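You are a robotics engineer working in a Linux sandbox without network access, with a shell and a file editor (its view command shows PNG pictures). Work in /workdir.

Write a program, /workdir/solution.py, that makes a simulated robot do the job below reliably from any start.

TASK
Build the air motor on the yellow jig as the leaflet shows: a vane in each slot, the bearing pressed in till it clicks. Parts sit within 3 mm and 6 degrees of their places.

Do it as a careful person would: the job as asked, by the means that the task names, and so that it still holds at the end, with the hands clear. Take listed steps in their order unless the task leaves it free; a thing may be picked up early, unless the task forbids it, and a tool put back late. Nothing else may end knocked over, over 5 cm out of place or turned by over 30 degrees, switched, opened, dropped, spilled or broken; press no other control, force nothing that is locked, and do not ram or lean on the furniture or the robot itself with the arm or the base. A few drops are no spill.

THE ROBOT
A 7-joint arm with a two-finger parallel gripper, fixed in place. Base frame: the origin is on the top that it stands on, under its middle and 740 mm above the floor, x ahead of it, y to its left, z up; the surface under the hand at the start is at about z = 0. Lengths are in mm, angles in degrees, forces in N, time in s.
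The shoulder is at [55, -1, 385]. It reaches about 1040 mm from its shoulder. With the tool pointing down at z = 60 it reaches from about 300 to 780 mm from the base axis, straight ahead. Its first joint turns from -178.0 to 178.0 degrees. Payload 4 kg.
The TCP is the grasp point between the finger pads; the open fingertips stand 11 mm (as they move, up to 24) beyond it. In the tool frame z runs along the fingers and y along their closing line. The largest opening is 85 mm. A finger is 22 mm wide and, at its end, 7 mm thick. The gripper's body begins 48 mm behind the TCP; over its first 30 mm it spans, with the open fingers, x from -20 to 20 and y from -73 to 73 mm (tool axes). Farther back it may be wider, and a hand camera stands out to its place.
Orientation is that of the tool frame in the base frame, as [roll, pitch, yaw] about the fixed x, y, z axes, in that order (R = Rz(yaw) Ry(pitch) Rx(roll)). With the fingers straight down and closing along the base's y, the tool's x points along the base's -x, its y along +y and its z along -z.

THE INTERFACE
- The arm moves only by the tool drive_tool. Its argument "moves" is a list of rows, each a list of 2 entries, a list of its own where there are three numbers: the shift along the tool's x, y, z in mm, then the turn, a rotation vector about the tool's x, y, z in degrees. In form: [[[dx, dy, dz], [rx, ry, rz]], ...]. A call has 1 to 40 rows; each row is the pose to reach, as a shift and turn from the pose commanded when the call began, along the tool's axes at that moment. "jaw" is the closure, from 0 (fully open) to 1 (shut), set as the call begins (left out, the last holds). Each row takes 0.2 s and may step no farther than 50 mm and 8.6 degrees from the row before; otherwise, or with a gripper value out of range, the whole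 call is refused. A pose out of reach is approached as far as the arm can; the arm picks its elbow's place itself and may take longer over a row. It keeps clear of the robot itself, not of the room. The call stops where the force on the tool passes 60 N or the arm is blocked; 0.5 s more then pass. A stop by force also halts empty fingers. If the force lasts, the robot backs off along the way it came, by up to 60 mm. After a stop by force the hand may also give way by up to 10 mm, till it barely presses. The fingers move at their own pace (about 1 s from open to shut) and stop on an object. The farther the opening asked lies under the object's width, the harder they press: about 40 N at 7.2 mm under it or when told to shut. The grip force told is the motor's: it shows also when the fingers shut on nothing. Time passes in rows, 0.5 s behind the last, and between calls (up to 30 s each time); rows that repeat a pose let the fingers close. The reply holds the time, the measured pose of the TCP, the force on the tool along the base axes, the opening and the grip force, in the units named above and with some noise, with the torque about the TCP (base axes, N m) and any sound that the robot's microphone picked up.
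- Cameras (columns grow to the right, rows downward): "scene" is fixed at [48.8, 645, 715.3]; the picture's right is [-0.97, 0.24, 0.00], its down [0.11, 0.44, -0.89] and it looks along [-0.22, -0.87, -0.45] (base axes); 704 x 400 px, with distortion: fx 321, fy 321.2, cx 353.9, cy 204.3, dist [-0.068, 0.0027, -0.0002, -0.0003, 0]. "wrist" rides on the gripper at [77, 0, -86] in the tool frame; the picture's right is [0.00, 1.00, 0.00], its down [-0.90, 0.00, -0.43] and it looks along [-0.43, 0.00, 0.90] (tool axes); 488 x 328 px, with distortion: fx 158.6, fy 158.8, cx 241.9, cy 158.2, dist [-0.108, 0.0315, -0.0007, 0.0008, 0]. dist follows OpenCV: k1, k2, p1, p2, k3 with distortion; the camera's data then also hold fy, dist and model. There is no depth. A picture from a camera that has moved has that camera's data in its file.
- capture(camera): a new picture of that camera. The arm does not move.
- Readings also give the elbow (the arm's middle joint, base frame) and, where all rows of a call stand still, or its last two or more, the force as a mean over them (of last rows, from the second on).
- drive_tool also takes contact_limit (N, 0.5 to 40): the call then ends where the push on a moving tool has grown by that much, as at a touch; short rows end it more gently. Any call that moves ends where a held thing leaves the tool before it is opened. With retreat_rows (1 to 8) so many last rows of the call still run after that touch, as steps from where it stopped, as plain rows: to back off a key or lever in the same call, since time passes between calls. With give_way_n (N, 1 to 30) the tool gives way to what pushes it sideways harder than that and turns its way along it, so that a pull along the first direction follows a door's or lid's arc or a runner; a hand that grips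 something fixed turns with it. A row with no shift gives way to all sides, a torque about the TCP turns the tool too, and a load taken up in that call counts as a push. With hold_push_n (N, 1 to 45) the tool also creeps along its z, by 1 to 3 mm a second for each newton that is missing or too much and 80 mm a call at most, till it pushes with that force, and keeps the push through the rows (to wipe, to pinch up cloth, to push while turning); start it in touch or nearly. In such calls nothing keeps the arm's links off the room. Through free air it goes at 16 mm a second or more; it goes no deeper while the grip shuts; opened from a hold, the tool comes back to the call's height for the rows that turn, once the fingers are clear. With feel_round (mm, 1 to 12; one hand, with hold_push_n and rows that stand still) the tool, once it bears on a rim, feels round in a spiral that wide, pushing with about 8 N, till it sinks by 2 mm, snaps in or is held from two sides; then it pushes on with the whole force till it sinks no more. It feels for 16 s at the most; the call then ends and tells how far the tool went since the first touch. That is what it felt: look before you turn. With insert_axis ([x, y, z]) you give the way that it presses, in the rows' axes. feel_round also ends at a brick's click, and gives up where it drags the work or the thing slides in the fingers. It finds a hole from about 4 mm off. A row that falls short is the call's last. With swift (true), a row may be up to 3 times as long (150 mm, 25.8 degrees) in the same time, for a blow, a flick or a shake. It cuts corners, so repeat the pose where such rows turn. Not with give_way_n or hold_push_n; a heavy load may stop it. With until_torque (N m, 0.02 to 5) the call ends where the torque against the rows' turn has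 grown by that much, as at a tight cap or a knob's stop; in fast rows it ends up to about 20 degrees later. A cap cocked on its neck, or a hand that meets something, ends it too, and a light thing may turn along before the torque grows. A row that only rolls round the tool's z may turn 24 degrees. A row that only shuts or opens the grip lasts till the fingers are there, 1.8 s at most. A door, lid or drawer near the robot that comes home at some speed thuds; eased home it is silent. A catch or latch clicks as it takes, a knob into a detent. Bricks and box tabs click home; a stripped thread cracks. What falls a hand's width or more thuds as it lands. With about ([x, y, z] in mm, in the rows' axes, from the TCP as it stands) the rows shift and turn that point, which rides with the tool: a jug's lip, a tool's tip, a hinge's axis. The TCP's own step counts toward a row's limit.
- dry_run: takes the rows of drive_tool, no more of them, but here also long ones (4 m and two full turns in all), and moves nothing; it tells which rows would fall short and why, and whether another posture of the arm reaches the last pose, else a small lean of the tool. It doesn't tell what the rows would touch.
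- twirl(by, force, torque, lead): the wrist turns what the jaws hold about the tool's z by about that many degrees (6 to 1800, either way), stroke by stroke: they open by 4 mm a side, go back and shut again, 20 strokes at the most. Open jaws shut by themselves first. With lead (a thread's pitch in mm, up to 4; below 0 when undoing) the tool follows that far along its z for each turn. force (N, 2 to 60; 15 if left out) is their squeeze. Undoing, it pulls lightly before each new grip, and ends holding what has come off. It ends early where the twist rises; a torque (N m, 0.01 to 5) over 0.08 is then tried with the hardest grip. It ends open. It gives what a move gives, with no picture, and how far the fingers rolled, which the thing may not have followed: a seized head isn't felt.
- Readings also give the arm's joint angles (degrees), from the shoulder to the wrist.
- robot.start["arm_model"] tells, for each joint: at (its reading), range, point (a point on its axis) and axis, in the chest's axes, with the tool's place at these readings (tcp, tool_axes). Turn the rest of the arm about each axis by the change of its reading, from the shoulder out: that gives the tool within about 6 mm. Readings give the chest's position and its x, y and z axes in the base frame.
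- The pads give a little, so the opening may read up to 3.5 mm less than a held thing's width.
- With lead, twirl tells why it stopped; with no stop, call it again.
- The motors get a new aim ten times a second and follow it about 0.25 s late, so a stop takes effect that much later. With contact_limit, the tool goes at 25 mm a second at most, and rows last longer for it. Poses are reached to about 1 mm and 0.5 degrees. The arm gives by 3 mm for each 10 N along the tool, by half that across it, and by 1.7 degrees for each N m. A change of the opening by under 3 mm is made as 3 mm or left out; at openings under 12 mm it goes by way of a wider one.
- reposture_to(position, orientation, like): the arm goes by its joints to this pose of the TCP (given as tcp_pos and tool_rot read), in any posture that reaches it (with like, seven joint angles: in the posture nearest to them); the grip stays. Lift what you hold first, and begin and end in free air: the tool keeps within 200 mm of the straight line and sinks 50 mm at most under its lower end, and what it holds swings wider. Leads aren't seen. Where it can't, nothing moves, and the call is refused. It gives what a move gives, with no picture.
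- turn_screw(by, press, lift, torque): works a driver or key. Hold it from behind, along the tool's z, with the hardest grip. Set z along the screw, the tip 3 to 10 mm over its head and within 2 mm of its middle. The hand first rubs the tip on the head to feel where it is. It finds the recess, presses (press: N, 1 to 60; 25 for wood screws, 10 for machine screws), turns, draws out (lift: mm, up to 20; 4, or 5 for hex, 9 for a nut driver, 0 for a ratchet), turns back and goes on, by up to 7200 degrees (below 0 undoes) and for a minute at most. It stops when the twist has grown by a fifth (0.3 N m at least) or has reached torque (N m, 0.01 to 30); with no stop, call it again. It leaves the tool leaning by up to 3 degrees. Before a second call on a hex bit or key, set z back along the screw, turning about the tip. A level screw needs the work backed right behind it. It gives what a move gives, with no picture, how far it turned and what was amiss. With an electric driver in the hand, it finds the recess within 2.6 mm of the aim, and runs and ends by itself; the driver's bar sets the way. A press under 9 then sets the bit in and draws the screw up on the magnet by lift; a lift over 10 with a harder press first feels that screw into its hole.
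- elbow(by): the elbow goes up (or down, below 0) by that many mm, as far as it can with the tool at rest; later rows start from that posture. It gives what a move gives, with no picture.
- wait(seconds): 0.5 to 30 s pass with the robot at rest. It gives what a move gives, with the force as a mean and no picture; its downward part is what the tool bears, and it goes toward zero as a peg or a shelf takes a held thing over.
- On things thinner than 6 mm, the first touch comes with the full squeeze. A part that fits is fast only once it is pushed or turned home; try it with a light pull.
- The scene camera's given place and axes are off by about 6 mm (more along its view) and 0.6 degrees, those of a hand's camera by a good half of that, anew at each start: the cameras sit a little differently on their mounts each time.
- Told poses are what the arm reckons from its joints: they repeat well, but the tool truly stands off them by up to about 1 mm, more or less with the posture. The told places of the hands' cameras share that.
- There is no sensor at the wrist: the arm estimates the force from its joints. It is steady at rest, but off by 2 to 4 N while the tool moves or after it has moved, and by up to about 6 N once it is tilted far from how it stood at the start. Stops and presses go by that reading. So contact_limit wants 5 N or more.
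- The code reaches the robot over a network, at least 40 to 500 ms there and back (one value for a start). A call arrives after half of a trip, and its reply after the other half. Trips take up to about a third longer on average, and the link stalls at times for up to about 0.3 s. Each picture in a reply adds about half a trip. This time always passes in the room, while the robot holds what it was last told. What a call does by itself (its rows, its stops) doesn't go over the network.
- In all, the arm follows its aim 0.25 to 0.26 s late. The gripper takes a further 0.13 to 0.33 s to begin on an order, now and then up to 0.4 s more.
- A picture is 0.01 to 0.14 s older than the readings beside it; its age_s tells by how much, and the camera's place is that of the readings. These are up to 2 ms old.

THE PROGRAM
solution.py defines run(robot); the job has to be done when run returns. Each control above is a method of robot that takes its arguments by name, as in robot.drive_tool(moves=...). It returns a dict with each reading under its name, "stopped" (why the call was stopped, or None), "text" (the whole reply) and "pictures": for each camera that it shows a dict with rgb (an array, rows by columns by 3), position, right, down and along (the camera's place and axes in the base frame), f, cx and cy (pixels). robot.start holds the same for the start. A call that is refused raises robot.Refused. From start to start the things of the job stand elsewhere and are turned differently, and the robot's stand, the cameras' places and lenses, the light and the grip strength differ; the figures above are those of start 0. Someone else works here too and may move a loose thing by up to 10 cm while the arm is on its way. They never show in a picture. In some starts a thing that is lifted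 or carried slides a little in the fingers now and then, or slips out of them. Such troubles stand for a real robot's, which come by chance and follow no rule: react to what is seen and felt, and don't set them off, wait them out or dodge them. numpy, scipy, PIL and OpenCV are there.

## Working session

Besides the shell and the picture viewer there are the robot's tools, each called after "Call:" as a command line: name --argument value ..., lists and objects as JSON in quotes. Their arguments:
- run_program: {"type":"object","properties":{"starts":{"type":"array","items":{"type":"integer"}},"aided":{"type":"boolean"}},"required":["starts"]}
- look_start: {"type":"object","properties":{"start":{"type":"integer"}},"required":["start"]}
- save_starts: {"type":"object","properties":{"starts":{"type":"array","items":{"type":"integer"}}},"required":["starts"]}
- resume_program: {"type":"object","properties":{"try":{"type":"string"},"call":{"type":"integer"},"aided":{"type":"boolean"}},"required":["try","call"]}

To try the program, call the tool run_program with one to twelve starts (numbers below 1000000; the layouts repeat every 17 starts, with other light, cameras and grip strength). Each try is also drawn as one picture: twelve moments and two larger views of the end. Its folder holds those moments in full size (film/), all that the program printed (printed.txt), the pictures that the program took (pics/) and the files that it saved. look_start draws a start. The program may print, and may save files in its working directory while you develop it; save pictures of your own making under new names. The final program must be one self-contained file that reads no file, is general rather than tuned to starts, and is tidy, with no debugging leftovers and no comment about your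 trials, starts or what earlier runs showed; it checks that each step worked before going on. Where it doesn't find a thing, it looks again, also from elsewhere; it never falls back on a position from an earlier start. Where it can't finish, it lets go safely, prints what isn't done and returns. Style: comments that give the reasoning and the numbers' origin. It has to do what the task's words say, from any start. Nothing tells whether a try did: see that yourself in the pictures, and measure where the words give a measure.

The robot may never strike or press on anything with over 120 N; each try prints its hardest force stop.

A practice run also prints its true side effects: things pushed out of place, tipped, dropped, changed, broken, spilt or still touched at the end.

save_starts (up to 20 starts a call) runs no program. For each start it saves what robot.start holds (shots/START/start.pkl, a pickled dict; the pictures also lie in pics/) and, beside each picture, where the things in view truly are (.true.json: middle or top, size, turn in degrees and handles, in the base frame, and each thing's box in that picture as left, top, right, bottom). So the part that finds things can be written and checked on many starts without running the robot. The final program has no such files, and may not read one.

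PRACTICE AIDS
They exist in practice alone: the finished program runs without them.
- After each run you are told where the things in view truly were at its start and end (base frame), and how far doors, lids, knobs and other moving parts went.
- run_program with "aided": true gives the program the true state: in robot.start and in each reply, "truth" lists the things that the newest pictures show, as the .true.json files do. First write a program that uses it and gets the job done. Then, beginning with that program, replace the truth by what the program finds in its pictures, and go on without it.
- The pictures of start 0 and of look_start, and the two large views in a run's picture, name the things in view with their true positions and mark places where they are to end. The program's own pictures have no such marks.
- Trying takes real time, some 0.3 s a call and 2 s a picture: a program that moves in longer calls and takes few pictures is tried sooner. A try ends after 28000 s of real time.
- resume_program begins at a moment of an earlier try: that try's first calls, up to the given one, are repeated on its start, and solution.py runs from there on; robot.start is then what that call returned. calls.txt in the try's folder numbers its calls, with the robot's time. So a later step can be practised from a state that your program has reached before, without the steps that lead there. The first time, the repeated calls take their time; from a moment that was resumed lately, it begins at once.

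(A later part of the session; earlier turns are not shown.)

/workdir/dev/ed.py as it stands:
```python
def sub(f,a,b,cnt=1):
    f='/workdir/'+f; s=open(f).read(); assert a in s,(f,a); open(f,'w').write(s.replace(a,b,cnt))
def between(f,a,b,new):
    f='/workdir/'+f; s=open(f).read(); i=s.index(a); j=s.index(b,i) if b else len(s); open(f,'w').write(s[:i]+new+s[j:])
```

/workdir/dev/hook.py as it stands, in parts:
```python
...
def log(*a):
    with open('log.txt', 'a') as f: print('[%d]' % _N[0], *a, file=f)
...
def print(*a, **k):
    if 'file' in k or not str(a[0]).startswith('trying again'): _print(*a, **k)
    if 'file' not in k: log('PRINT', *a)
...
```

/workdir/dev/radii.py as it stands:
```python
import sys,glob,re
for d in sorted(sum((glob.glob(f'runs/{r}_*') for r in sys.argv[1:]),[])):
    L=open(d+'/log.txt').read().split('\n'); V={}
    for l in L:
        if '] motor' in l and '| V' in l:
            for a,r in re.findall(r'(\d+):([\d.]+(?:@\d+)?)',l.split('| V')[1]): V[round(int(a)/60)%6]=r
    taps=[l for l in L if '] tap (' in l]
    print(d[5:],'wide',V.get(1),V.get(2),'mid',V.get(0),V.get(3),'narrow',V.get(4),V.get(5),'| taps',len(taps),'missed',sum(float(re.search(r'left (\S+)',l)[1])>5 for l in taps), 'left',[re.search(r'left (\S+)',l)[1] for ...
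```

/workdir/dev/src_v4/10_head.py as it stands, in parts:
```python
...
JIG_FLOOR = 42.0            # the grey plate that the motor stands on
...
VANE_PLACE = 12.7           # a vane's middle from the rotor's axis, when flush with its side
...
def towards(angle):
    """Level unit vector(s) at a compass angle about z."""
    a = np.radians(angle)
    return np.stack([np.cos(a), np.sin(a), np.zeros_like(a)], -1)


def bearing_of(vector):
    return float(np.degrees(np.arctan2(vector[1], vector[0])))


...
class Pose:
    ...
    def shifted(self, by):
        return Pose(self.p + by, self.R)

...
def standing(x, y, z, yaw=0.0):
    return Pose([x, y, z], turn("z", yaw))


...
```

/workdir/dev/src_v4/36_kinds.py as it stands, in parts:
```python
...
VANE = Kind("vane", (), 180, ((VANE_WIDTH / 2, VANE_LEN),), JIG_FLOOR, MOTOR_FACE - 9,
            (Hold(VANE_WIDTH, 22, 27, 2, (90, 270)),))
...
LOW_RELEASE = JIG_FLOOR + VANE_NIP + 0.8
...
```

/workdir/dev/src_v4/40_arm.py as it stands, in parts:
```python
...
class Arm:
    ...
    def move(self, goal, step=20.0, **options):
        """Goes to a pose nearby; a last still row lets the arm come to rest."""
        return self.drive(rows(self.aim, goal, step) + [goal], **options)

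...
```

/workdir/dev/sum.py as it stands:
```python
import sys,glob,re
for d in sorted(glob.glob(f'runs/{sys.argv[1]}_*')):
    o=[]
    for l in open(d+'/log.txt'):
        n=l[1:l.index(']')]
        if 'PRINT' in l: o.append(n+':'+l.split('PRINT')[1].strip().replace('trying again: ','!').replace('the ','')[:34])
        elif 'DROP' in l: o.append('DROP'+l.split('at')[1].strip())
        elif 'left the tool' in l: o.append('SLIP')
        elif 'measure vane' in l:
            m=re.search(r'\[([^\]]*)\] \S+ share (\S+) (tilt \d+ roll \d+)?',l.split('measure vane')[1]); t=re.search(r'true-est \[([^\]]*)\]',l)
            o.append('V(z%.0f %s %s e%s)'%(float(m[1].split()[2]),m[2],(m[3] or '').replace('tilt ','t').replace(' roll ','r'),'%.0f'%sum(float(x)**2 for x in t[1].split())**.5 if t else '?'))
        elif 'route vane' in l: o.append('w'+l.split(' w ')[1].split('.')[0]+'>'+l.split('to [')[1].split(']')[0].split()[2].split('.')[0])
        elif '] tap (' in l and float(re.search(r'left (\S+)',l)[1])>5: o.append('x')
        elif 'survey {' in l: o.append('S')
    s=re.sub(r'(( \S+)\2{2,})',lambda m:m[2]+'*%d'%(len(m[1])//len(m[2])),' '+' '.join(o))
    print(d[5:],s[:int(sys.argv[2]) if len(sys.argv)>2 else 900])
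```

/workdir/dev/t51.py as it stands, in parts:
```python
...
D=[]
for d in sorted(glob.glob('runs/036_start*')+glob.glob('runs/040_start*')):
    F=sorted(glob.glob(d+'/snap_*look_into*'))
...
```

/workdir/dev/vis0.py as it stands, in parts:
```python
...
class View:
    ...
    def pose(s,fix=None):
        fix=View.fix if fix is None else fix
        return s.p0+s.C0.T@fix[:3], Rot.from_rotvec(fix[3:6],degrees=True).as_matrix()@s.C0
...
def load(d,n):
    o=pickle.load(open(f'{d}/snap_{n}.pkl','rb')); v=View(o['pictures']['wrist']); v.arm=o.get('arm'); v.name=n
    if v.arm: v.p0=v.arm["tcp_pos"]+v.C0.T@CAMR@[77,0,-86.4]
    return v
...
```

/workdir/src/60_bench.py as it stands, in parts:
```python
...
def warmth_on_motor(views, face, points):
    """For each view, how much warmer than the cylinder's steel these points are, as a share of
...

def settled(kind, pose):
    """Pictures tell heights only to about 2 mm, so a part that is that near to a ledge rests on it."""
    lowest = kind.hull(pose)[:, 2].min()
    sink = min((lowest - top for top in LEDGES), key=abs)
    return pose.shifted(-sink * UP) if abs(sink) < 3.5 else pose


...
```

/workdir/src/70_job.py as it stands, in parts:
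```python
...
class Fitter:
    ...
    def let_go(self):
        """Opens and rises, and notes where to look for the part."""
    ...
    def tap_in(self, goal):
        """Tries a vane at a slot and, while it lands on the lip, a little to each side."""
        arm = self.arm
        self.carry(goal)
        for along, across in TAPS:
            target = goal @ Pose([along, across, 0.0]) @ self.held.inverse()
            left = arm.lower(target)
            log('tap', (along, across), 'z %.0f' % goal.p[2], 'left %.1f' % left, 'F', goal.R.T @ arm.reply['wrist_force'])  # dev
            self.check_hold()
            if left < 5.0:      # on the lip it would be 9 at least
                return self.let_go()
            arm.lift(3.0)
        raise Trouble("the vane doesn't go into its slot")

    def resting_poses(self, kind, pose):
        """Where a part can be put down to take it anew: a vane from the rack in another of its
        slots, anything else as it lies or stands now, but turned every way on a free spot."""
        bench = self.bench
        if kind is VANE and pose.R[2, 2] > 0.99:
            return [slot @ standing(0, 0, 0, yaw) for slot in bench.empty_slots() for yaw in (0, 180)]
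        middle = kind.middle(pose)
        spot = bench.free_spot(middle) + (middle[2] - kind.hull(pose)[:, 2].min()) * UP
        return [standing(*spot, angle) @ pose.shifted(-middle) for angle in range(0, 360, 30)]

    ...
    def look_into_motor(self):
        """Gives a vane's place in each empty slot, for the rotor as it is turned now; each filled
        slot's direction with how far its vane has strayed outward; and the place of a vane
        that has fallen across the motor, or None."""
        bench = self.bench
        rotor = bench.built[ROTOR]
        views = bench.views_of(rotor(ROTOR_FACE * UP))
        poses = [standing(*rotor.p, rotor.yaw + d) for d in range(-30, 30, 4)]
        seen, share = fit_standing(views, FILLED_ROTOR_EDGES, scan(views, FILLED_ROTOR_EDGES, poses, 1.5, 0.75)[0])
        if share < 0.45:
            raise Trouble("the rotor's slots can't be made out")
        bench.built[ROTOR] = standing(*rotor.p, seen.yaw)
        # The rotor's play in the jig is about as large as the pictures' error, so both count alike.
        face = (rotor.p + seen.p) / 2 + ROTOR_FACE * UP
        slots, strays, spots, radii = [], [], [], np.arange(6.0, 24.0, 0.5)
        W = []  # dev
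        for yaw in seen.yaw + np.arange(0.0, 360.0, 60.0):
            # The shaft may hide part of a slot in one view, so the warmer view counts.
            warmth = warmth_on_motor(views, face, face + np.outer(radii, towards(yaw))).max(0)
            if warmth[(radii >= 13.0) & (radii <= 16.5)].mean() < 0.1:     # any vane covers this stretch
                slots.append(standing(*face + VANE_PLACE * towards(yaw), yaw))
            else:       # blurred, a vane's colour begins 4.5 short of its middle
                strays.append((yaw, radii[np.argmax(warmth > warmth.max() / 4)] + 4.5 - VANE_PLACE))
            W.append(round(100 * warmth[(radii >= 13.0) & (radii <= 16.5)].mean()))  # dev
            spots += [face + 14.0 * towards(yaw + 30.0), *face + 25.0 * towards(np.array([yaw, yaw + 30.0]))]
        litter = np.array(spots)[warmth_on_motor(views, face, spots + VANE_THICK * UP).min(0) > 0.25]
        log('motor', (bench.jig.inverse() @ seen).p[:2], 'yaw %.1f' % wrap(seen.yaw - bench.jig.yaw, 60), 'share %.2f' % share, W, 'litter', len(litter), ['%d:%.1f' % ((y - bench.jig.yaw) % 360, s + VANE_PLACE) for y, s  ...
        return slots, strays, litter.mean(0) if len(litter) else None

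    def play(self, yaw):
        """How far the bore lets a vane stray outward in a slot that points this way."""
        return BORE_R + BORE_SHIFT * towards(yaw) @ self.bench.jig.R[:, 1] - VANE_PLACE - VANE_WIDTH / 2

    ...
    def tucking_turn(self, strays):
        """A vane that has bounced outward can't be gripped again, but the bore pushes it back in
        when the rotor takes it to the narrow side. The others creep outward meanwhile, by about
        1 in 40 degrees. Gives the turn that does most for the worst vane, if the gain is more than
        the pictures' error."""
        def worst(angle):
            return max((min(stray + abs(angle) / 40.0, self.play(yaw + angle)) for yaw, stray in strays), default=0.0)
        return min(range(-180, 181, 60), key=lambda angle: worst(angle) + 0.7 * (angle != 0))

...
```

```bash
cd /workdir && grep -E '\] (motor|tap|route vane|turn)' runs/041_start33/log.txt | cut -c1-200; grep -A12 '\] measure bearing' runs/041_start27/log.txt | head -24 | cut -c1-200; sed -n 8,22p runs/041_start33/log.txt | cut -c1-200
```

```text
[19]   hold first share 0.63 shift [ 0.2 -0.1 -0. ] turn [-0.   0.  -0.3] | true-est [ 0.4 -0.5  0. ] yaw 1 tilt 0
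[38]   hold first share 0.88 shift [-0.4  0.1  0.1] turn [0. 0. 0.] | true-est [ 0.3 -0.7 -0. ] yaw -0 tilt 0
[42] motor [ 0.2 -0.3] yaw 0.0 share 0.81 [-1, 0, 0, 0, 0, 0] litter 0 [] | V 
[44] route vane w 3.0 14.0 to [ 535.5 -180.3   49.8] [(79, 0), (35, 0)]
[44] tap (0.0, 0.0) z 50 left -0.2 F [ 0.7  1.4 -0.9]
[46] motor [ 0.1 -0.3] yaw 0.2 share 0.87 [38, -1, -1, -1, 0, 0] litter 0 ['60:13.0'] | V 60:13.6
[48] route vane w 3.0 14.0 to [ 526.3 -171.3   49.8] [(81, 0), (-85, 0)]
[48] tap (0.0, 0.0) z 50 left 0.1 F [-1.1  0.7  0.1]
[50] motor [ 0.3 -0.7] yaw 0.3 share 0.83 [38, 38, -1, -1, 0, -1] litter 0 ['60:13.0', '120:12.5'] | V 60:13.6 121:12.4
[52] route vane w 3.0 14.0 to [ 532.1 -192.7   49.8] [(80, 0), (-22, 0)]
[52] tap (0.0, 0.0) z 50 left 30.1 F [-1.8  1.1  0.9]
[52] tap (0.0, -0.8) z 50 left -0.2 F [0.1 0.6 0.8]
[54] motor [ 0.4 -0.9] yaw -1.5 share 0.76 [40, 32, 0, 0, -1, 41] litter 0 ['58:13.0', '118:12.5', '358:12.0'] | V 60:13.6 121:12.4 357:12.7
[56] route vane w 3.0 14.0 to [ 514.3 -174.7   49.8] [(81, 0), (-26, 0)]
[58] motor [ 0.2 -0.5] yaw -1.4 share 0.74 [43, 35, -2, 0, 0, 38] litter 0 ['58:13.0', '118:13.0', '358:12.5'] | V 60:13.6 121:12.4 357:12.7
[74] route vane w 10.0 21.0 to [ 436.2 -301.2    1.5] [(-78, 0), (8, 0)]
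[76] motor [ 0.3 -0.8] yaw -1.2 share 0.73 [41, 36, -2, 0, 0, 39] litter 0 ['58:13.0', '118:12.5', '358:12.5'] | V 60:13.6 121:12.4 357:12.7
[81] route vane w 10.0 21.0 to [ 510.7 -186.9  109. ] [(8, 45), (124, -45)]
[81] tap (0.0, 0.0) z 109 left -0.1 F [-1.4  3.8 -2.4]
[83] motor [ 0.2 -0.5] yaw -1.7 share 0.71 [42, 35, -1, 39, 0, 41] litter 0 ['58:12.5', '118:13.0', '238:12.5', '358:12.5'] | V 60:13.6 122:13.3 239:13.3 357:12.7
[85] route vane w 10.0 22 to [ 664.3 -375.2    6. ] [(-9, 10), (-9, 10)]
[85] tap (0.0, 0.0) z 6 left 0.2 F [1.8 0.9 2. ]
[87] motor [-0.3 -0.5] yaw -2.0 share 0.71 [40, 37, -1, 37, 0, 39] litter 0 ['58:13.0', '118:13.0', '238:12.5', '358:12.5'] | V 60:13.6 122:13.3 239:13.3 357:12.7
[92] route vane w 3.0 14.0 to [ 514.3 -174.3   49.8] [(81, 0), (-26, 0)]
[92] tap (0.0, 0.0) z 50 left 29.1 F [-0.5 -0.4  0.2]
[92] tap (0.0, -0.8) z 50 left 29.5 F [-0.8  0.2 -0.8]
[92] tap (0.0, 0.8) z 50 left 29.3 F [-0.8 -0.7  1.2]
[92] tap (-1.3, 0.0) z 50 left -0.1 F [-0.4  1.2  0.8]
[94] motor [ 0.3 -0.5] yaw -1.6 share 0.68 [39, 34, 39, 42, 0, 39] litter 0 ['58:13.0', '118:12.5', '178:15.0', '238:12.5', '358:12.0'] | V 60:13.6 122:13.3 179:16.3 239:13.3 357:12.7
[96] route vane w 10.0 22 to [ 519.5 -195.9   71. ] [(-8, 20), (7, 20)]
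[96] tap (0.0, 0.0) z 71 left 0.1 F [0.9 0.9 0.6]
[98] motor [-0.2 -0.4] yaw -1.8 share 0.66 [39, 37, 39, 44, 44, 41] litter 0 ['58:13.0', '118:12.0', '178:14.5', '238:13.0', '298:13.0', '358:12.5'] | V 60:13.6 122:13.3 179:16.3 239:13.3 298:14.6 357
[101]   hold first share 0.86 shift [-0.3 -0.  -0. ] turn [ 0. -0. -0.] | true-est [ 0.4 -0.4  0.5] yaw 1 tilt 0
[106]   hold first share 0.97 shift [-0.5 -0.1 -0. ] turn [-0.  0.  0.] | true-est [ 0.2  0.  -0. ] yaw 6 tilt 0
[59] measure bearing [ 667.1 -354.3    4. ] 34.8 share 0.93  | true-est [ 0.9 -0.7  0. ] yaw -2 tilt 0 [0.93, 0.57, 0.57]
[59] route bearing w 26 40 to [ 416.8 -148.1   92.5] [(5, 10), (8, 10)]
[59] take: left 0.0 err [-0.1  0.1  0. ] F [-1.0, 0.5, 0.7]
[59]   short: [ 1.2 -0.2 -3.1] stopped in row 1: the held thing left the tool; the commanded pose is now the measured one [-33.3, 70.9, -6.3, 56.1, 7.1, 43.3, 1.5] 
[59]   shut 0.0
[59] PRINT trying again: the fingers didn't shut on the bearing
[61] measure bearing [ 663.8 -372.4   12. ] 41.2 share 0.57  | true-est [-1.8 -5.6 -8. ] yaw -10 tilt 0 [0.21, 0.13, 0.27, 0.57, 0.49]
[65] measure bearing [ 664.3 -372.7   12. ] 56.6 share 0.41  | true-est [-2.3 -5.3 -8. ] yaw 4 tilt 0 [0.23, 0.21, 0.14, 0.41, 0.33]
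[73] survey {'bearing': [0.58, 0.27], 'vane': [0.58, 0.49], 'rack': [0.78, 0.36], 'block': [0.78, 0.48]}
[75] measure bearing [ 661.6 -377.7    4. ] 35.2 share 0.94  | true-est [ 0.4 -0.3  0. ] yaw -4 tilt 0 [0.94, 0.6, 0.61]
[75] route bearing w 26 40 to [ 416.8 -148.1   92.5] [(7, 10), (8, 10)]
[75] take: left -0.5 err [ 0.2  0.1 -0.5] F [0.0, 0.3, 0.0]
[75]   shut 26.0
[76]   hold first share 0.99 shift [ 0.  -0.1  0. ] turn [ 0. -0. -0.] | true-est [ 0.3 -0.5  0. ] yaw -4 tilt 0
[76] set_in bearing 0 left -0.2 err [0.  0.1] F [-0.7, 0.8, 1.5]
[78] measure bearing [ 416.3 -148.    92.5] 11.8 share 0.99  | true-est [ 0.7 -0.   0.5] yaw -1 tilt 0 [0.99, 0.98, 0.61]
[78] press: touch 1.3 err [ 0.  -0.4]
[78]   push [ 0.5 -0.8  1.3] [-0.6, 0.9, 5.2] 
[78]   push [ 0.5 -0.7  1.2] [-0.8, 0.4, 9.4] 
[78]   push [ 0.5 -0.9  1.1] [-1.9, 1.8, 14.4] 
[78]   push [ 0.5 -0.8  1.1] [-2.7, 1.2, 18.9] 
[78]   push [ 0.5 -0.8  1. ] [-3.9, 1.6, 23.8] 
[78]   push [ 0.5 -0.7  1. ] [-4.7, 2.0, 28.5] 
[78]   HEARD snap t 609.3
[19] set_in rotor 0 left 0.1 err [ 0.3 -0.2] F [-0.2, 2.1, 0.9]
[21] measure rotor [ 523.3 -183.9   58. ] 15.3 share 0.82  | true-est [-0.3 -0.1  0. ] yaw -0 tilt 0 [0.82, 0.82, 0.56]
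[23] measure cylinder [ 371.2 -130.8   19. ] -104.2 share 0.99  | true-est [-0.2 -0.2  0. ] yaw 0 tilt 0 [0.99, 0.99, 0.99]
[23] route cylinder w 54 74 to [ 523.2 -183.5   42. ] [(-21, 0), (37, 0)]
[23] take: left 0.2 err [-0.2  0.   0.2] F [-0.5, 1.0, 0.4]
[23]   shut 0.0
[23] PRINT trying again: the fingers didn't shut on the cylinder
[25] measure cylinder [352.5 -84.9  35.7] 11.3 share 0.39  | true-est [-11.5  12.9 -16.7] yaw -116 tilt 0 [0.1, 0.19, 0.16, 0.39, 0.22, 0.25, 0.18]
[33] survey {'cylinder': [0.81, 0.61], 'end plate': [0.86, 0.38], 'bearing': [0.63, 0.3], 'vane': [0.6, 0.53], 'rack': [0.56, 0.35], 'block': [0.8, 0.46]}
[35] measure cylinder [340.8 -72.2  19. ] -105.0 share 0.97  | true-est [ 0.2  0.2 -0. ] yaw -0 tilt 0 [0.97, 0.97, 0.97]
[37] measure rotor [ 523.3 -183.6   57.1] 15.4 share 0.79  | true-est [-0.3 -0.4  0.9] yaw -0 tilt 0 [0.79, 0.78, 0.56]
[37] route cylinder w 54 74 to [ 523.2 -183.5   42. ] [(-30, -10), (36, -10)]
[37] take: left -0.2 err [-0.5 -0.1 -0.2] F [0.1, 1.1, 0.0]
[37]   shut 54.0
[38]   hold first share 0.88 shift [-0.4  0.1  0.1] turn [0. 0. 0.] | true-est [ 0.3 -0.7 -0. ] yaw -0 tilt 0
```

```bash
cd /workdir && sed -i "s|glob.glob('runs/040_start\*')|glob.glob('runs/04[01]_start*')|" dev/t51.py && timeout 560 python3 dev/t51.py && cat > dev/t54.py <<'E'
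import pickle,numpy as np
D=pickle.load(open('dev/prof2.pkl','rb')); R=np.arange(4,26,.25)
D=[d for d in D if round(d['a']/60)%6<4]
core=(R>=13)&(R<=16.5)
def cur(d):
    w=d['W'].max(0)[(R>=6)&(R<24)]; return R[(R>=6)&(R<24)][np.argmax(w>w.max()/4)]+4.5
def span(w,f):
    on=R[w>f*w[core].mean()]; return (on[0],on[-1]) if len(on) else (np.nan,np.nan)
def inner(d): return span(d['W'].max(0),.5)[0]+5
def outer(d): return min(span(w,.5)[1] for w in d['W'] if w[core].mean()>.1 or w[core].mean()==d['W'][:,core].mean(1).max())-5
def outer2(d): return span(d['W'].min(0),.5)[1]-5
def both(d): return (inner(d)+outer(d))/2
def cent(d):
    w=np.clip(d['W'].mean(0),0,None); w=np.clip(w-.3*w[core].mean(),0,None); return (w*R).sum()/w.sum()
r=np.array([d['r'] for d in D]); a=np.array([round(d['a']/60)%6 for d in D])
for n,e in dict(cur=cur,inner=inner,outer=outer,outer2=outer2,both=both,cent=cent).items():
    est=np.array([e(d)+.5*d['off'] for d in D]); x=est-r; ok=np.isfinite(x)
    print('%-7s'%n,'nan',(~ok).sum(),'mean %.2f sd %.2f'%(np.nanmean(x),np.nanstd(x)),'slope %.2f'%np.polyfit(r[ok],est[ok],1)[0],'| high',len(x[r>15]),'%.2f/%.2f'%(np.nanmean(x[r>15]),np.nanstd(x[r>15])),'| by slot',' '.join('%.1f/%.1f'%(np.nanmean(x[a==k]),np.nanstd(x[a==k])) for k in range(4)), 'range %.1f %.1f'%(np.nanmin(x),np.nanmax(x)))
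for d in D:
    if d['r']>15.2: print(d['run'],round(d['a']),'r %.1f cur %.1f in %.1f out %.1f'%(d['r'],cur(d)+.5*d['off'],inner(d)+.5*d['off'],outer(d)+.5*d['off']))
E
python3 dev/t54.py
```

```text
590
cur     nan 0 mean -0.34 sd 0.69 slope 0.56 | high 33 -1.20/0.54 | by slot -0.8/0.7 -0.3/0.6 -0.0/0.7 -0.4/0.6 range -2.8 1.6
inner   nan 0 mean 0.91 sd 0.83 slope 0.59 | high 33 0.11/0.43 | by slot 0.5/0.7 1.0/0.6 1.2/1.1 0.8/0.6 range -4.5 3.1
outer   nan 0 mean 0.07 sd 0.64 slope 0.66 | high 33 -0.75/0.55 | by slot -0.3/0.6 0.1/0.6 0.2/0.6 0.2/0.7 range -2.1 2.1
outer2  nan 0 mean 0.42 sd 1.20 slope 0.54 | high 33 -0.49/0.70 | by slot -0.1/1.0 0.1/0.6 0.9/1.7 0.5/0.7 range -1.8 8.2
both    nan 0 mean 0.49 sd 0.62 slope 0.62 | high 33 -0.32/0.40 | by slot 0.1/0.6 0.5/0.5 0.7/0.7 0.5/0.5 range -2.8 2.1
cent    nan 0 mean 1.11 sd 0.91 slope 0.50 | high 33 0.20/0.59 | by slot 0.3/0.5 0.8/0.5 1.8/0.9 1.4/0.7 range -1.2 3.4
036_start0 181 r 16.1 cur 15.6 in 16.6 out 15.1
036_start0 182 r 16.1 cur 15.5 in 16.5 out 15.3
036_start10 61 r 15.5 cur 15.5 in 16.5 out 15.5
036_start12 120 r 16.1 cur 14.5 in 16.0 out 15.3
036_start12 120 r 18.0 cur 16.8 in 18.0 out 17.3
036_start12 357 r 15.8 cur 14.1 in 15.6 out 14.6
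036_start12 177 r 15.4 cur 14.4 in 15.9 out 15.1
036_start12 357 r 15.8 cur 14.1 in 15.6 out 14.6
036_start12 177 r 16.1 cur 14.9 in 16.4 out 15.4
036_start12 177 r 15.4 cur 14.1 in 15.3 out 15.3
036_start12 357 r 16.5 cur 14.4 in 15.9 out 14.9
036_start12 177 r 15.4 cur 14.0 in 15.5 out 15.3
036_start12 357 r 16.5 cur 14.2 in 15.7 out 14.5
036_start12 177 r 15.4 cur 13.7 in 15.2 out 15.5
036_start12 357 r 16.5 cur 14.3 in 15.8 out 15.0
036_start8 59 r 18.3 cur 17.4 in 18.4 out 18.4
040_start22 180 r 15.2 cur 13.3 in 14.6 out 15.1
040_start22 180 r 15.2 cur 14.0 in 15.0 out 15.0
040_start22 180 r 15.2 cur 14.5 in 15.8 out 15.3
040_start25 179 r 16.3 cur 15.7 in 17.0 out 15.5
040_start25 179 r 16.3 cur 15.4 in 16.7 out 15.7
040_start25 179 r 16.3 cur 15.2 in 16.5 out 15.0
040_start25 180 r 16.3 cur 15.5 in 16.8 out 15.8
041_start33 178 r 16.1 cur 14.6 in 15.9 out 15.1
041_start33 178 r 16.1 cur 14.3 in 16.1 out 15.6
```

```bash
cd /workdir && cat >> dev/t54.py <<'E'
print()
def v3(d):
    W=d['W'][:,::2]; r_=R[::2]; k=(r_>=6)&(r_<24); W=W[:,k]; r_=r_[k]
    lv=W[:,(r_>=13)&(r_<=16.5)].mean(1)
    ends=[r_[w>l/2][[0,-1]] for w,l in zip(W,lv) if l>.1]
    return np.min(ends,0).mean() if ends else np.nan
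est=np.array([v3(d)+.5*d['off'] for d in D]); x=est-r
print('nan',np.isnan(x).sum(),np.nanmean(x),np.nanstd(x),'high',np.nanmean(x[r>15]),np.nanstd(x[r>15]),'low',np.nanmean(x[r<13.3]),np.nanstd(x[r<13.3]),np.sort(x)[[0,1,2,-3,-2,-1]], 'max reading of low',np.sort(est[r<13.5])[-6:])
print('levels',np.sort([d['W'][:,core].mean(1).max() for d in D])[:5])
E
python3 dev/t54.py | tail -2; grep -n "warmth" src/70_job.py
```

```text
nan 0 0.4406539295441894 0.5873646101120182 high -0.3640236258478064 0.40022810354353744 low 0.6667990968774301 0.5086968397546826 [-1.3302384  -1.12916311 -1.1090946   1.88154291  1.99989076  2.05638347] max reading of low [14.24749423 14.33925181 14.34753515 14.39666453 14.44896765 14.55923742]
levels [0.21040225 0.24702264 0.25347432 0.25755078 0.25820664]
268:            warmth = warmth_on_motor(views, face, face + np.outer(radii, towards(yaw))).max(0)
269:            if warmth[(radii >= 13.0) & (radii <= 16.5)].mean() < 0.1:     # any vane covers this stretch
272:                strays.append((yaw, radii[np.argmax(warmth > warmth.max() / 4)] + 4.5 - VANE_PLACE))
273:            W.append(round(100 * warmth[(radii >= 13.0) & (radii <= 16.5)].mean()))  # dev
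275:        litter = np.array(spots)[warmth_on_motor(views, face, spots + VANE_THICK * UP).min(0) > 0.25]
```

```bash
cd /workdir && python3 - <<'E'
exec(open('dev/ed.py').read())
f='src/70_job.py'
between(f,'''        slots, strays, spots, radii = [], [], [], np.arange(6.0, 24.0, 0.5)''','''            spots += [face + 14.0''','''        slots, strays, spots = [], [], []
        for yaw in seen.yaw + np.arange(0.0, 360.0, 60.0):
            radius = vane_in_slot(views, face, yaw)
            if radius is None:
                slots.append(standing(*face + VANE_PLACE * towards(yaw), yaw))
            else:
                strays.append((yaw, radius - VANE_PLACE))
''')
s=open(f).read(); i=s.index('slots, strays, spots = [], [], []'); print(s[i:i+900])
sub(f,"'share %.2f' % share, W, 'litter'","'share %.2f' % share, 'litter'")
sub(f,'0.7 * (angle != 0)','0.5 * (angle != 0)')
sub(f,'''            if left < 5.0:      # on the lip it would be 9 at least
                return self.let_go()''','''            if left < 5.0:      # on the lip it would be 9 at least
                if JIG_FLOOR < goal.p[2] < VANE.release:
                    self.seat_vane(goal)
                return self.let_go()''')
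sub(f,'''    def resting_poses(''','''    def seat_vane(self, goal):
        """It may hang askew or have slid in the fingers. Deep in its slot it can be felt
        to the slot's back, which is 0.5 inside its place."""
        arm, inward = self.arm, towards(bearing_of(self.bench.jig.p - goal.p))
        before = arm.pose.p  # dev
        arm.move(arm.aim.shifted(5.0 * inward), 0.8, contact_limit=5.0)
        log('  seat: went %.1f' % ((arm.pose.p - before) @ inward), 'F %.1f' % (inward @ arm.reply['wrist_force']), (arm.reply['stopped'] or '')[:50], arm.opening)  # dev
        arm.move(arm.aim.shifted(-0.5 * inward))
        log('  seat: back to %.1f' % ((arm.pose.p - before) @ inward), 'F %.1f' % (inward @ arm.reply['wrist_force']), 'dz %.1f' % (arm.pose.p - before)[2])  # dev

    def resting_poses(''')
f='src/60_bench.py'
sub(f,'''def settled(''','''def vane_in_slot(views, face, yaw):
    """The radius of the middle of the vane in this slot of the rotor, or None if it is empty.
    Where the shaft hides its inner end, or its outer end is seen from the side, that end seems
    farther out; so the view that shows an end nearest counts, and even that by 0.3 too far."""
    radii, ends = np.arange(6.0, 24.0, 0.5), []
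    for warmth in warmth_on_motor(views, face, face + np.outer(radii, towards(yaw))):
        level = warmth[(radii >= 13.0) & (radii <= 16.5)].mean()    # any vane covers this stretch
        if level > 0.1:
            ends.append(radii[warmth > level / 2][[0, -1]])
    return np.min(ends, 0).mean() - 0.3 if ends else None


def settled(''')
E
cat dev/ed.py; dev/mk.sh
```

```text
slots, strays, spots = [], [], []
        for yaw in seen.yaw + np.arange(0.0, 360.0, 60.0):
            radius = vane_in_slot(views, face, yaw)
            if radius is None:
                slots.append(standing(*face + VANE_PLACE * towards(yaw), yaw))
            else:
                strays.append((yaw, radius - VANE_PLACE))
            spots += [face + 14.0 * towards(yaw + 30.0), *face + 25.0 * towards(np.array([yaw, yaw + 30.0]))]
        litter = np.array(spots)[warmth_on_motor(views, face, spots + VANE_THICK * UP).min(0) > 0.25]
        log('motor', (bench.jig.inverse() @ seen).p[:2], 'yaw %.1f' % wrap(seen.yaw - bench.jig.yaw, 60), 'share %.2f' % share, W, 'litter', len(litter), ['%d:%.1f' % ((y - bench.jig.yaw) % 360, s + VANE_PLACE) for y, s in strays], vanes_in(views, bench.jig))  # dev
        return slots, strays, litter.mean(0) if len(litter) else None

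    def play(self, 
def sub(f,a,b,cnt=1):
    f='/workdir/'+f; s=open(f).read(); assert a in s,(f,a); open(f,'w').write(s.replace(a,b,cnt))
def between(f,a,b,new):
    f='/workdir/'+f; s=open(f).read(); i=s.index(a); j=s.index(b,i) if b else len(s); open(f,'w').write(s[:i]+new+s[j:])
built
```

```bash
cd /workdir && python3 - <<'E'
exec(open('dev/ed.py').read())
sub('src/70_job.py','if JIG_FLOOR < goal.p[2] < VANE.release:','if abs(goal.p[2] - LOW_RELEASE) < 1.0:')
E
dev/mk.sh
```

```text
built
```

Call:
run_program --starts '[33,36,37,38,39,40,41,42]' --aided true

```text
start 33: the program ran to its end; ended at 1142 s after 455 calls; force stops 0; side effects: none; picture: runs/042_start33/film.png
truly, at the start (base frame, mm): slotted rotor middle [408.0, -248.0, 38.0], turned -111.0 degrees; motor cylinder middle [371.0, -131.0, 19.0], turned -104.0 degrees; fibre vane middle [583.0, -305.0, 25.0], turned 49.0 degrees; fibre vane middle [610.0, -328.0, 25.0], turned 49.0 degrees; fibre vane middle [637.0, -352.0, 25.0], turned 49.0 degrees; fibre vane middle [664.0, -375.0, 25.0], turned 49.0 degrees; fibre vane middle [691.0, -399.0, 25.0], turned 49.0 degrees; fibre vane middle [719.0, -423.0, 25.0], turned 49.0 degrees; end plate middle [646.0, -67.0, 8.0], turned 38.0 degrees; rotor bearing middle [542.0, -476.0, 4.0], turned -69.0 degrees; rotor block middle [424.0, 0.0, 15.0], turned -45.0 degrees; leaflet middle [819.0, -4.0, 133.0], turned -44.0 degrees; vane rack middle [651.0, -364.0, 10.0], turned -41.0 degrees
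truly, at the end (base frame, mm): slotted rotor middle [523.0, -184.0, 58.0], turned 134.0 degrees; motor cylinder middle [523.0, -183.0, 61.0], turned -44.0 degrees; end plate middle [524.0, -184.0, 88.0], turned -45.0 degrees; rotor bearing middle [524.0, -184.0, 92.0], turned -103.0 degrees; rotor block middle [424.0, 0.0, 15.0], turned -45.0 degrees; vane rack middle [650.0, -365.0, 10.0], turned -38.0 degrees; leaflet middle [819.0, -4.0, 133.0], turned -44.0 degrees
The motor is built.

start 36: the program ran to its end; ended at 681 s after 267 calls; force stops 0; side effects: none; picture: runs/042_start36/film.png
truly, at the start (base frame, mm): slotted rotor middle [335.0, -153.0, 46.0], turned 58.0 degrees; motor cylinder middle [251.0, -202.0, 19.0], turned 54.0 degrees; fibre vane middle [519.0, -232.0, 25.0], turned 46.0 degrees; fibre vane middle [545.0, -257.0, 25.0], turned 46.0 degrees; fibre vane middle [571.0, -282.0, 25.0], turned 46.0 degrees; fibre vane middle [597.0, -307.0, 25.0], turned 46.0 degrees; fibre vane middle [623.0, -332.0, 25.0], turned 46.0 degrees; fibre vane middle [649.0, -357.0, 25.0], turned 46.0 degrees; end plate middle [366.0, -316.0, 8.0], turned 174.0 degrees; rotor bearing middle [533.0, -64.0, 4.0], turned -140.0 degrees; leaflet middle [538.0, 120.0, 133.0], turned -43.0 degrees; rotor block middle [283.0, 0.0, 15.0], turned -45.0 degrees
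truly, at the end (base frame, mm): slotted rotor middle [382.0, -183.0, 58.0], turned -45.0 degrees; motor cylinder middle [382.0, -184.0, 61.0], turned -45.0 degrees; end plate middle [382.0, -183.0, 88.0], turned -45.0 degrees; rotor bearing middle [382.0, -183.0, 92.0], turned -170.0 degrees; rotor block middle [283.0, 0.0, 15.0], turned -45.0 degrees; vane rack middle [584.0, -295.0, 10.0], turned -44.0 degrees; leaflet middle [538.0, 120.0, 133.0], turned -43.0 degrees
The motor is built.

start 37: the program ran to its end; ended at 846 s after 328 calls; force stops 0; side effects: none; picture: runs/042_start37/film.png
truly, at the start (base frame, mm): slotted rotor middle [104.0, -249.0, 38.0], turned 101.0 degrees; motor cylinder middle [16.0, -390.0, 19.0], turned 179.0 degrees; fibre vane middle [193.0, -774.0, 25.0], turned -9.0 degrees; fibre vane middle [187.0, -809.0, 25.0], turned -9.0 degrees; end plate middle [288.0, -408.0, 8.0], turned -165.0 degrees; rotor bearing middle [102.0, -344.0, 4.0], turned 78.0 degrees
truly, at the end (base frame, mm): slotted rotor middle [140.0, -450.0, 58.0], turned 30.0 degrees; motor cylinder middle [140.0, -450.0, 61.0], turned -89.0 degrees; end plate middle [140.0, -450.0, 88.0], turned -89.0 degrees; rotor bearing middle [140.0, -450.0, 92.0], turned 123.0 degrees; rotor block middle [200.0, -250.0, 15.0], turned -90.0 degrees; vane rack middle [202.0, -719.0, 10.0], turned -99.0 degrees; leaflet middle [484.0, -461.0, 133.0], turned -91.0 degrees
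The motor is built.

start 38: the program ran to its end; ended at 624 s after 257 calls; force stops 0; side effects: none; picture: runs/042_start38/film.png
truly, at the start (base frame, mm): slotted rotor middle [403.0, -97.0, 38.0], turned 35.0 degrees; motor cylinder middle [353.0, -239.0, 19.0], turned -158.0 degrees; fibre vane middle [497.0, -273.0, 25.0], turned 22.0 degrees; fibre vane middle [510.0, -307.0, 25.0], turned 22.0 degrees; fibre vane middle [524.0, -340.0, 25.0], turned 22.0 degrees; fibre vane middle [537.0, -374.0, 25.0], turned 22.0 degrees; fibre vane middle [550.0, -407.0, 25.0], turned 22.0 degrees; fibre vane middle [564.0, -441.0, 25.0], turned 22.0 degrees; end plate middle [476.0, 65.0, 8.0], turned -46.0 degrees; rotor bearing middle [502.0, -458.0, 4.0], turned -45.0 degrees; rotor block middle [389.0, 36.0, 15.0], turned -45.0 degrees; leaflet middle [703.0, 102.0, 133.0], turned -44.0 degrees
truly, at the end (base frame, mm): slotted rotor middle [488.0, -148.0, 58.0], turned -168.0 degrees; motor cylinder middle [488.0, -148.0, 61.0], turned -46.0 degrees; end plate middle [488.0, -148.0, 88.0], turned -44.0 degrees; rotor bearing middle [488.0, -148.0, 92.0], turned -35.0 degrees; rotor block middle [389.0, 36.0, 15.0], turned -45.0 degrees; vane rack middle [530.0, -356.0, 10.0], turned -68.0 degrees; leaflet middle [703.0, 102.0, 133.0], turned -44.0 degrees
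The motor is built.

start 39: the program ran to its end; ended at 678 s after 301 calls; force stops 0; side effects: none; picture: runs/042_start39/film.png
truly, at the start (base frame, mm): slotted rotor middle [326.0, -293.0, 38.0], turned 115.0 degrees; motor cylinder middle [469.0, -137.0, 19.0], turned 68.0 degrees; fibre vane middle [523.0, -403.0, 25.0], turned 70.0 degrees; fibre vane middle [557.0, -415.0, 25.0], turned 70.0 degrees; fibre vane middle [590.0, -428.0, 25.0], turned 70.0 degrees; fibre vane middle [624.0, -440.0, 25.0], turned 70.0 degrees; fibre vane middle [658.0, -453.0, 25.0], turned 70.0 degrees; fibre vane middle [692.0, -465.0, 25.0], turned 70.0 degrees; end plate middle [360.0, -382.0, 8.0], turned 68.0 degrees; rotor bearing middle [638.0, -315.0, 4.0], turned 116.0 degrees
truly, at the end (base frame, mm): slotted rotor middle [453.0, -254.0, 58.0], turned 14.0 degrees; motor cylinder middle [453.0, -254.0, 61.0], turned -45.0 degrees; end plate middle [453.0, -255.0, 88.0], turned -46.0 degrees; rotor bearing middle [453.0, -255.0, 92.0], turned 99.0 degrees; rotor block middle [354.0, -71.0, 15.0], turned -45.0 degrees; vane rack middle [606.0, -434.0, 10.0], turned -20.0 degrees; leaflet middle [730.0, -142.0, 133.0], turned -49.0 degrees
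The motor is built.

start 40: the program ran to its end; ended at 665 s after 260 calls; force stops 0; side effects: none; picture: runs/042_start40/film.png
truly, at the start (base frame, mm): slotted rotor middle [538.0, -81.0, 38.0], turned -15.0 degrees; motor cylinder middle [522.0, 16.0, 19.0], turned -157.0 degrees; fibre vane middle [449.0, -213.0, 25.0], turned 59.0 degrees; fibre vane middle [480.0, -232.0, 25.0], turned 59.0 degrees; fibre vane middle [511.0, -250.0, 25.0], turned 59.0 degrees; fibre vane middle [541.0, -269.0, 25.0], turned 59.0 degrees; fibre vane middle [572.0, -288.0, 25.0], turned 59.0 degrees; fibre vane middle [603.0, -306.0, 25.0], turned 59.0 degrees; end plate middle [344.0, -130.0, 8.0], turned 80.0 degrees; rotor bearing middle [561.0, -157.0, 4.0], turned -95.0 degrees; leaflet middle [578.0, 202.0, 133.0], turned -39.0 degrees; vane rack middle [526.0, -260.0, 10.0], turned -31.0 degrees; rotor block middle [318.0, 106.0, 15.0], turned -45.0 degrees
truly, at the end (base frame, mm): slotted rotor middle [417.0, -78.0, 58.0], turned -102.0 degrees; motor cylinder middle [417.0, -78.0, 61.0], turned -45.0 degrees; end plate middle [417.0, -78.0, 88.0], turned -45.0 degrees; rotor bearing middle [417.0, -78.0, 92.0], turned -88.0 degrees; rotor block middle [318.0, 106.0, 15.0], turned -45.0 degrees; vane rack middle [526.0, -259.0, 10.0], turned -31.0 degrees; leaflet middle [578.0, 202.0, 133.0], turned -39.0 degrees
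The motor is built.

start 41: the program ran to its end; ended at 794 s after 318 calls; force stops 0; side effects: none; picture: runs/042_start41/film.png
truly, at the start (base frame, mm): slotted rotor middle [523.0, -176.0, 38.0], turned 174.0 degrees; motor cylinder middle [237.0, -252.0, 19.0], turned 65.0 degrees; fibre vane middle [550.0, -401.0, 25.0], turned 70.0 degrees; fibre vane middle [584.0, -413.0, 25.0], turned 70.0 degrees; fibre vane middle [618.0, -425.0, 25.0], turned 70.0 degrees; fibre vane middle [651.0, -437.0, 25.0], turned 70.0 degrees; fibre vane middle [685.0, -450.0, 25.0], turned 70.0 degrees; fibre vane middle [719.0, -462.0, 25.0], turned 70.0 degrees; end plate middle [361.0, -422.0, 8.0], turned 121.0 degrees; rotor bearing middle [572.0, -283.0, 4.0], turned -173.0 degrees; rotor block middle [354.0, -71.0, 15.0], turned -45.0 degrees; leaflet middle [736.0, -155.0, 133.0], turned -43.0 degrees
truly, at the end (base frame, mm): slotted rotor middle [453.0, -255.0, 58.0], turned -104.0 degrees; motor cylinder middle [453.0, -255.0, 61.0], turned -46.0 degrees; end plate middle [453.0, -255.0, 88.0], turned -45.0 degrees; rotor bearing middle [453.0, -255.0, 92.0], turned -164.0 degrees; rotor block middle [354.0, -71.0, 15.0], turned -45.0 degrees; leaflet middle [736.0, -155.0, 133.0], turned -43.0 degrees; vane rack middle [634.0, -431.0, 10.0], turned -20.0 degrees
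The motor is built.

start 42: the program ran to its end; ended at 783 s after 300 calls; force stops 0; side effects: none; picture: runs/042_start42/film.png
truly, at the start (base frame, mm): slotted rotor middle [260.0, -130.0, 38.0], turned 61.0 degrees; motor cylinder middle [143.0, -153.0, 19.0], turned 80.0 degrees; fibre vane middle [449.0, -288.0, 25.0], turned 45.0 degrees; fibre vane middle [475.0, -314.0, 25.0], turned 45.0 degrees; fibre vane middle [500.0, -339.0, 25.0], turned 45.0 degrees; fibre vane middle [525.0, -364.0, 25.0], turned 45.0 degrees; fibre vane middle [551.0, -390.0, 25.0], turned 45.0 degrees; fibre vane middle [576.0, -415.0, 25.0], turned 45.0 degrees; end plate middle [437.0, -84.0, 8.0], turned -155.0 degrees; rotor bearing middle [302.0, -264.0, 4.0], turned 64.0 degrees; leaflet middle [526.0, 88.0, 133.0], turned -40.0 degrees; rotor block middle [283.0, 0.0, 15.0], turned -45.0 degrees
truly, at the end (base frame, mm): slotted rotor middle [382.0, -184.0, 58.0], turned 135.0 degrees; motor cylinder middle [382.0, -184.0, 61.0], turned -44.0 degrees; end plate middle [382.0, -184.0, 88.0], turned -45.0 degrees; rotor bearing middle [382.0, -184.0, 92.0], turned 78.0 degrees; rotor block middle [283.0, 0.0, 15.0], turned -45.0 degrees; vane rack middle [513.0, -351.0, 10.0], turned -45.0 degrees; leaflet middle [526.0, 88.0, 133.0], turned -40.0 degrees
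The motor is built.
```

```bash
cd /workdir; python3 dev/sum.py 042 2>&1 | cut -c1-520; python3 dev/radii.py 042; cat > dev/seat.py <<'E'
import sys,glob,re
for d in sorted(sum((glob.glob(f'runs/{r}_*') for r in sys.argv[1:]),[])):
    out=[]; prev={}; cur=None
    for l in open(d+'/log.txt'):
        if 'seat: went' in l: m=re.search(r'went (\S+) F (\S+) (\S*)',l); cur='went %s F%s%s'%(m[1],m[2],'' if m[3].startswith('stop') else ' NOSTOP')
        if 'seat: back' in l: m=re.search(r'to (\S+) F (\S+)',l); cur+=' b%s'%m[1]
        if '] turn ' in l: out.append('T'+l.split()[2])
        if '] motor' in l and '| V' in l:
            V={round(int(a)/60)%6:r for a,r in re.findall(r'(\d+):([\d.]+(?:@\d+)?)',l.split('| V')[1])}
            P={round(int(a)/60)%6:r for a,r in re.findall(r"'(\d+):([\d.]+)'",l)}
            if cur: out.append(cur+' -> '+','.join('%d:%s/%s'%(k,V[k],P.get(k)) for k in V if k not in prev)); cur=None
            prev=V
    print(d[5:],' | '.join(out))
E
python3 dev/seat.py 042
```

```text
042_start33  S w3>49*4 w10>6 V(z25 1.11  e1) w3>49 SLIP 58:!stopped in row 11: held thing lef V(z20 0.32 t90r0 e63) S V(z2 0.96 t90r0 e1) w10>109 x*4 w10>6 V(z25 1.09  e1) w3>49 SLIP 87:!stopped in row 6: held thing left V(z20 0.61 t90r0 e1) w10>71 SLIP 104:!stopped in row 15: held thing lef S 125:The motor is built.
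042_start36  S w3>49*6 68:The motor is built.
042_start37  S w3>49*3 w10>6 V(z25 1.05  e2) w3>49 w10>6 x V(z25 0.98  e1) w3>49 w10>71 82:The motor is built.
042_start38  S w3>49 x x w3>49*4 w10>71 64:The motor is built.
042_start39  S w3>49*4 w10>6 x V(z25 0.80  e2) w3>49 x w10>71 74:The motor is built.
042_start40  S w3>49*5 w10>71 SLIP 57:!stopped in row 5: held thing left 67:The motor is built.
042_start41  S w3>49*3 w10>6 V(z25 1.07  e1) w3>49 w10>71 w10>71 SLIP 72:!stopped in row 5: held thing left 81:The motor is built.
042_start42  S w3>49*4 SLIP 42:!stopped in row 1: held thing left V(z25 0.31  e37) S V(z2 0.96 t90r0 e1) w10>109 x*3 w3>49 w10>71 82:The motor is built.
042_start33 wide 12.6 13.3 mid 12.0 17.0 narrow 14.3 13.6 | taps 12 missed 4 left []
042_start36 wide 12.4 12.4 mid 12.7 14.9 narrow 14.6 15.5 | taps 6 missed 0 left []
042_start37 wide 13.9 12.5 mid 16.0 16.0 narrow 14.8 13.9 | taps 9 missed 1 left []
042_start38 wide 13.2 12.6 mid 12.0 12.7 narrow 13.3 13.6 | taps 8 missed 2 left []
042_start39 wide 12.4 12.4 mid 14.1 12.7 narrow 14.3 13.6 | taps 9 missed 2 left []
042_start40 wide 13.0 13.3 mid 12.8 16.3 narrow 12.6 14.1 | taps 6 missed 0 left []
042_start41 wide 13.6 15.5 mid 15.6 15.6 narrow 14.6 12.6 | taps 7 missed 0 left []
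042_start42 wide 12.6 13.3 mid 14.1 14.9 narrow 13.3 13.6 | taps 9 missed 3 left []
042_start33 Tfirst | Thover | Tfirst | went 0.6 F-1.2 b0.7 -> 1:13.6/13.2 | went 0.2 F-2.6 b-0.2 -> 2:15.3/16.4 | T-182 | T-10 | went 0.5 F-2.2 b0.2 -> 1:12.6/12.9 | went 0.5 F-1.9 b-0.1 -> 2:12.4/12.7 | Tfirst | Tfirst | Tfirst
042_start36 Tfirst | Thover | Thover | Tfirst | went 0.6 F-1.7 b0.5 -> 2:14.6/13.9 | went 1.0 F-0.0 b0.8 -> 1:16.5/16.2 | T-178 | T-5 | went 0.2 F-2.4 b0.1 ->  | went 0.7 F-0.6 b0.6 -> 1:12.4/12.9,2:12.4/13.2 | went 0.7 F-3.5 b0.8 -> 3:15.6/15.4 | went 0.9 F0.8 b0.6 -> 0:12.7/12.4 | Tfirst | Tfirst
042_start37 Tfirst | Tfirst | went 0.6 F-0.6 b0.6 -> 1:13.9/13.9 | went 1.3 F-1.5 b1.0 -> 2:17.5/17.2 | T-180 | T-5 | went 2.1 F-2.3 NOSTOP b2.2 -> 2:18.4/17.4 | T60 | went 0.7 F-1.2 b0.2 -> 2:12.5/12.9 | went 0.7 F-2.1 b0.7 -> 1:13.9/13.7 | Tfirst | Tfirst
042_start38 Tfirst | Tfirst | went 0.6 F-2.1 b0.2 -> 2:17.5/17.4 | T118 | went 0.6 F-1.4 b0.5 -> 2:13.3/12.9 | went 0.9 F-0.1 b0.6 -> 1:13.3/13.4 | went 0.3 F-0.4 b0.2 -> 3:13.5/12.9 | went 2.2 F-4.8 NOSTOP b2.3 -> 0:12.0/12.4 | Tfirst | Tfirst
042_start39 Tfirst | Tfirst | went 1.0 F2.2 b0.4 -> 1:15.5/14.9 | T-180 | T-5 | went 0.9 F1.6 b0.7 -> 1:13.3/12.7 | went 0.6 F-1.1 b0.5 -> 2:13.3/12.7 | went 1.0 F-3.9 b0.7 -> 3:12.7/12.7 | went 1.8 F-4.6 NOSTOP b1.8 -> 0:14.9/14.4 | Tfirst | Tfirst
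042_start40 Tfirst | Tfirst | went 0.9 F-0.6 b1.0 -> 1:15.5/15.2 | T-120 | went 1.0 F-1.0 b0.9 -> 1:12.6/12.9 | went 0.4 F0.9 b0.0 -> 2:12.4/13.2 | went 0.7 F-3.6 b0.7 -> 0:12.8/12.2 | went 1.5 F0.8 b1.5 -> 3:16.4/14.9 | Tfirst | Tfirst | Tfirst
042_start41 Tfirst | Thover | Tfirst | went 0.6 F-2.3 b0.5 -> 1:12.6/12.7 | went 1.0 F0.4 b1.0 -> 2:12.4/13.4 | went 0.8 F-1.3 b0.9 -> 0:17.0/15.9 | T-64 | went 1.6 F-4.6 NOSTOP b1.6 -> 2:18.4/17.4 | T59 | Tfirst | Tfirst | Tfirst
042_start42 Tfirst | Tfirst | went 1.0 F0.8 b0.6 -> 2:12.6/12.7 | went 0.7 F-1.3 b0.3 -> 1:12.4/12.9 | went 1.9 F1.9 b1.4 -> 3:14.9/13.9 | went 1.4 F-3.1 b1.3 -> 0:14.2/13.9 | T4 | Tfirst | Tfirst
```

```bash
cd /workdir && python3 - <<'E'
exec(open('dev/ed.py').read())
f='src/70_job.py'
sub(f,'''                if abs(goal.p[2] - LOW_RELEASE) < 1.0:
                    self.seat_vane(goal)
''','')
between(f,'    def seat_vane(','    def resting_poses(','')
sub(f,'''            if radius is None:
                slots.append(standing(*face + VANE_PLACE * towards(yaw), yaw))''','''            if radius is None:      # a vane that falls along the slot's back is thrown outward, so keep off it
                slots.append(standing(*face + (VANE_PLACE + min(0.9, self.play(yaw) / 2)) * towards(yaw), yaw))''')
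E
cat > dev/seat.py <<'E'
import sys,glob,re
import numpy as np
A=[]
for d in sorted(sum((glob.glob(f'runs/{r}_*') for r in sys.argv[1:]),[])):
    out=[]; prev={}; cur=None
    for l in open(d+'/log.txt'):
        m=re.search(r'\] tap \((\S+), (\S+)\) z 50 left (\S+)',l)
        if m and float(m[3])<5: cur='' if m[1]==m[2]=='0.0' else '(%s,%s)'%(m[1],m[2])
        if re.search(r'\] turn ',l): out.append('T'+l.split()[2])
        if '] motor' in l and '| V' in l:
            V={round(int(a)/60)%6:r for a,r in re.findall(r'(\d+):([\d.]+)',l.split('| V')[1])}
            P={round(int(a)/60)%6:r for a,r in re.findall(r"'(\d+):([\d.]+)'",l)}
            if cur is not None:
                new=[k for k in V if k not in prev]
                out.append(cur+','.join('%d:%s/%s'%(k,V[k],P.get(k)) for k in new)); cur=None
                A+=[(float(V[k]),float(P.get(k) or 'nan')) for k in new]
            prev=V
    print(d[5:],' '.join(out))
A=np.array(A); print(len(A),'mean',np.nanmean(A,0).round(2),'sd',np.nanstd(A,0).round(2),'>=14.5:',(A[:,0]>=14.5).sum(),'>=15.5:',(A[:,0]>=15.5).sum())
E
python3 dev/seat.py 040 041 | tail -1; python3 dev/seat.py 042 | tail -1; dev/mk.sh
```

```text
73 mean [12.95 12.74] sd [0.83 0.74] >=14.5: 3 >=15.5: 3
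38 mean [14.15 14.  ] sd [1.86 1.57] >=14.5: 14 >=15.5: 10
built
```

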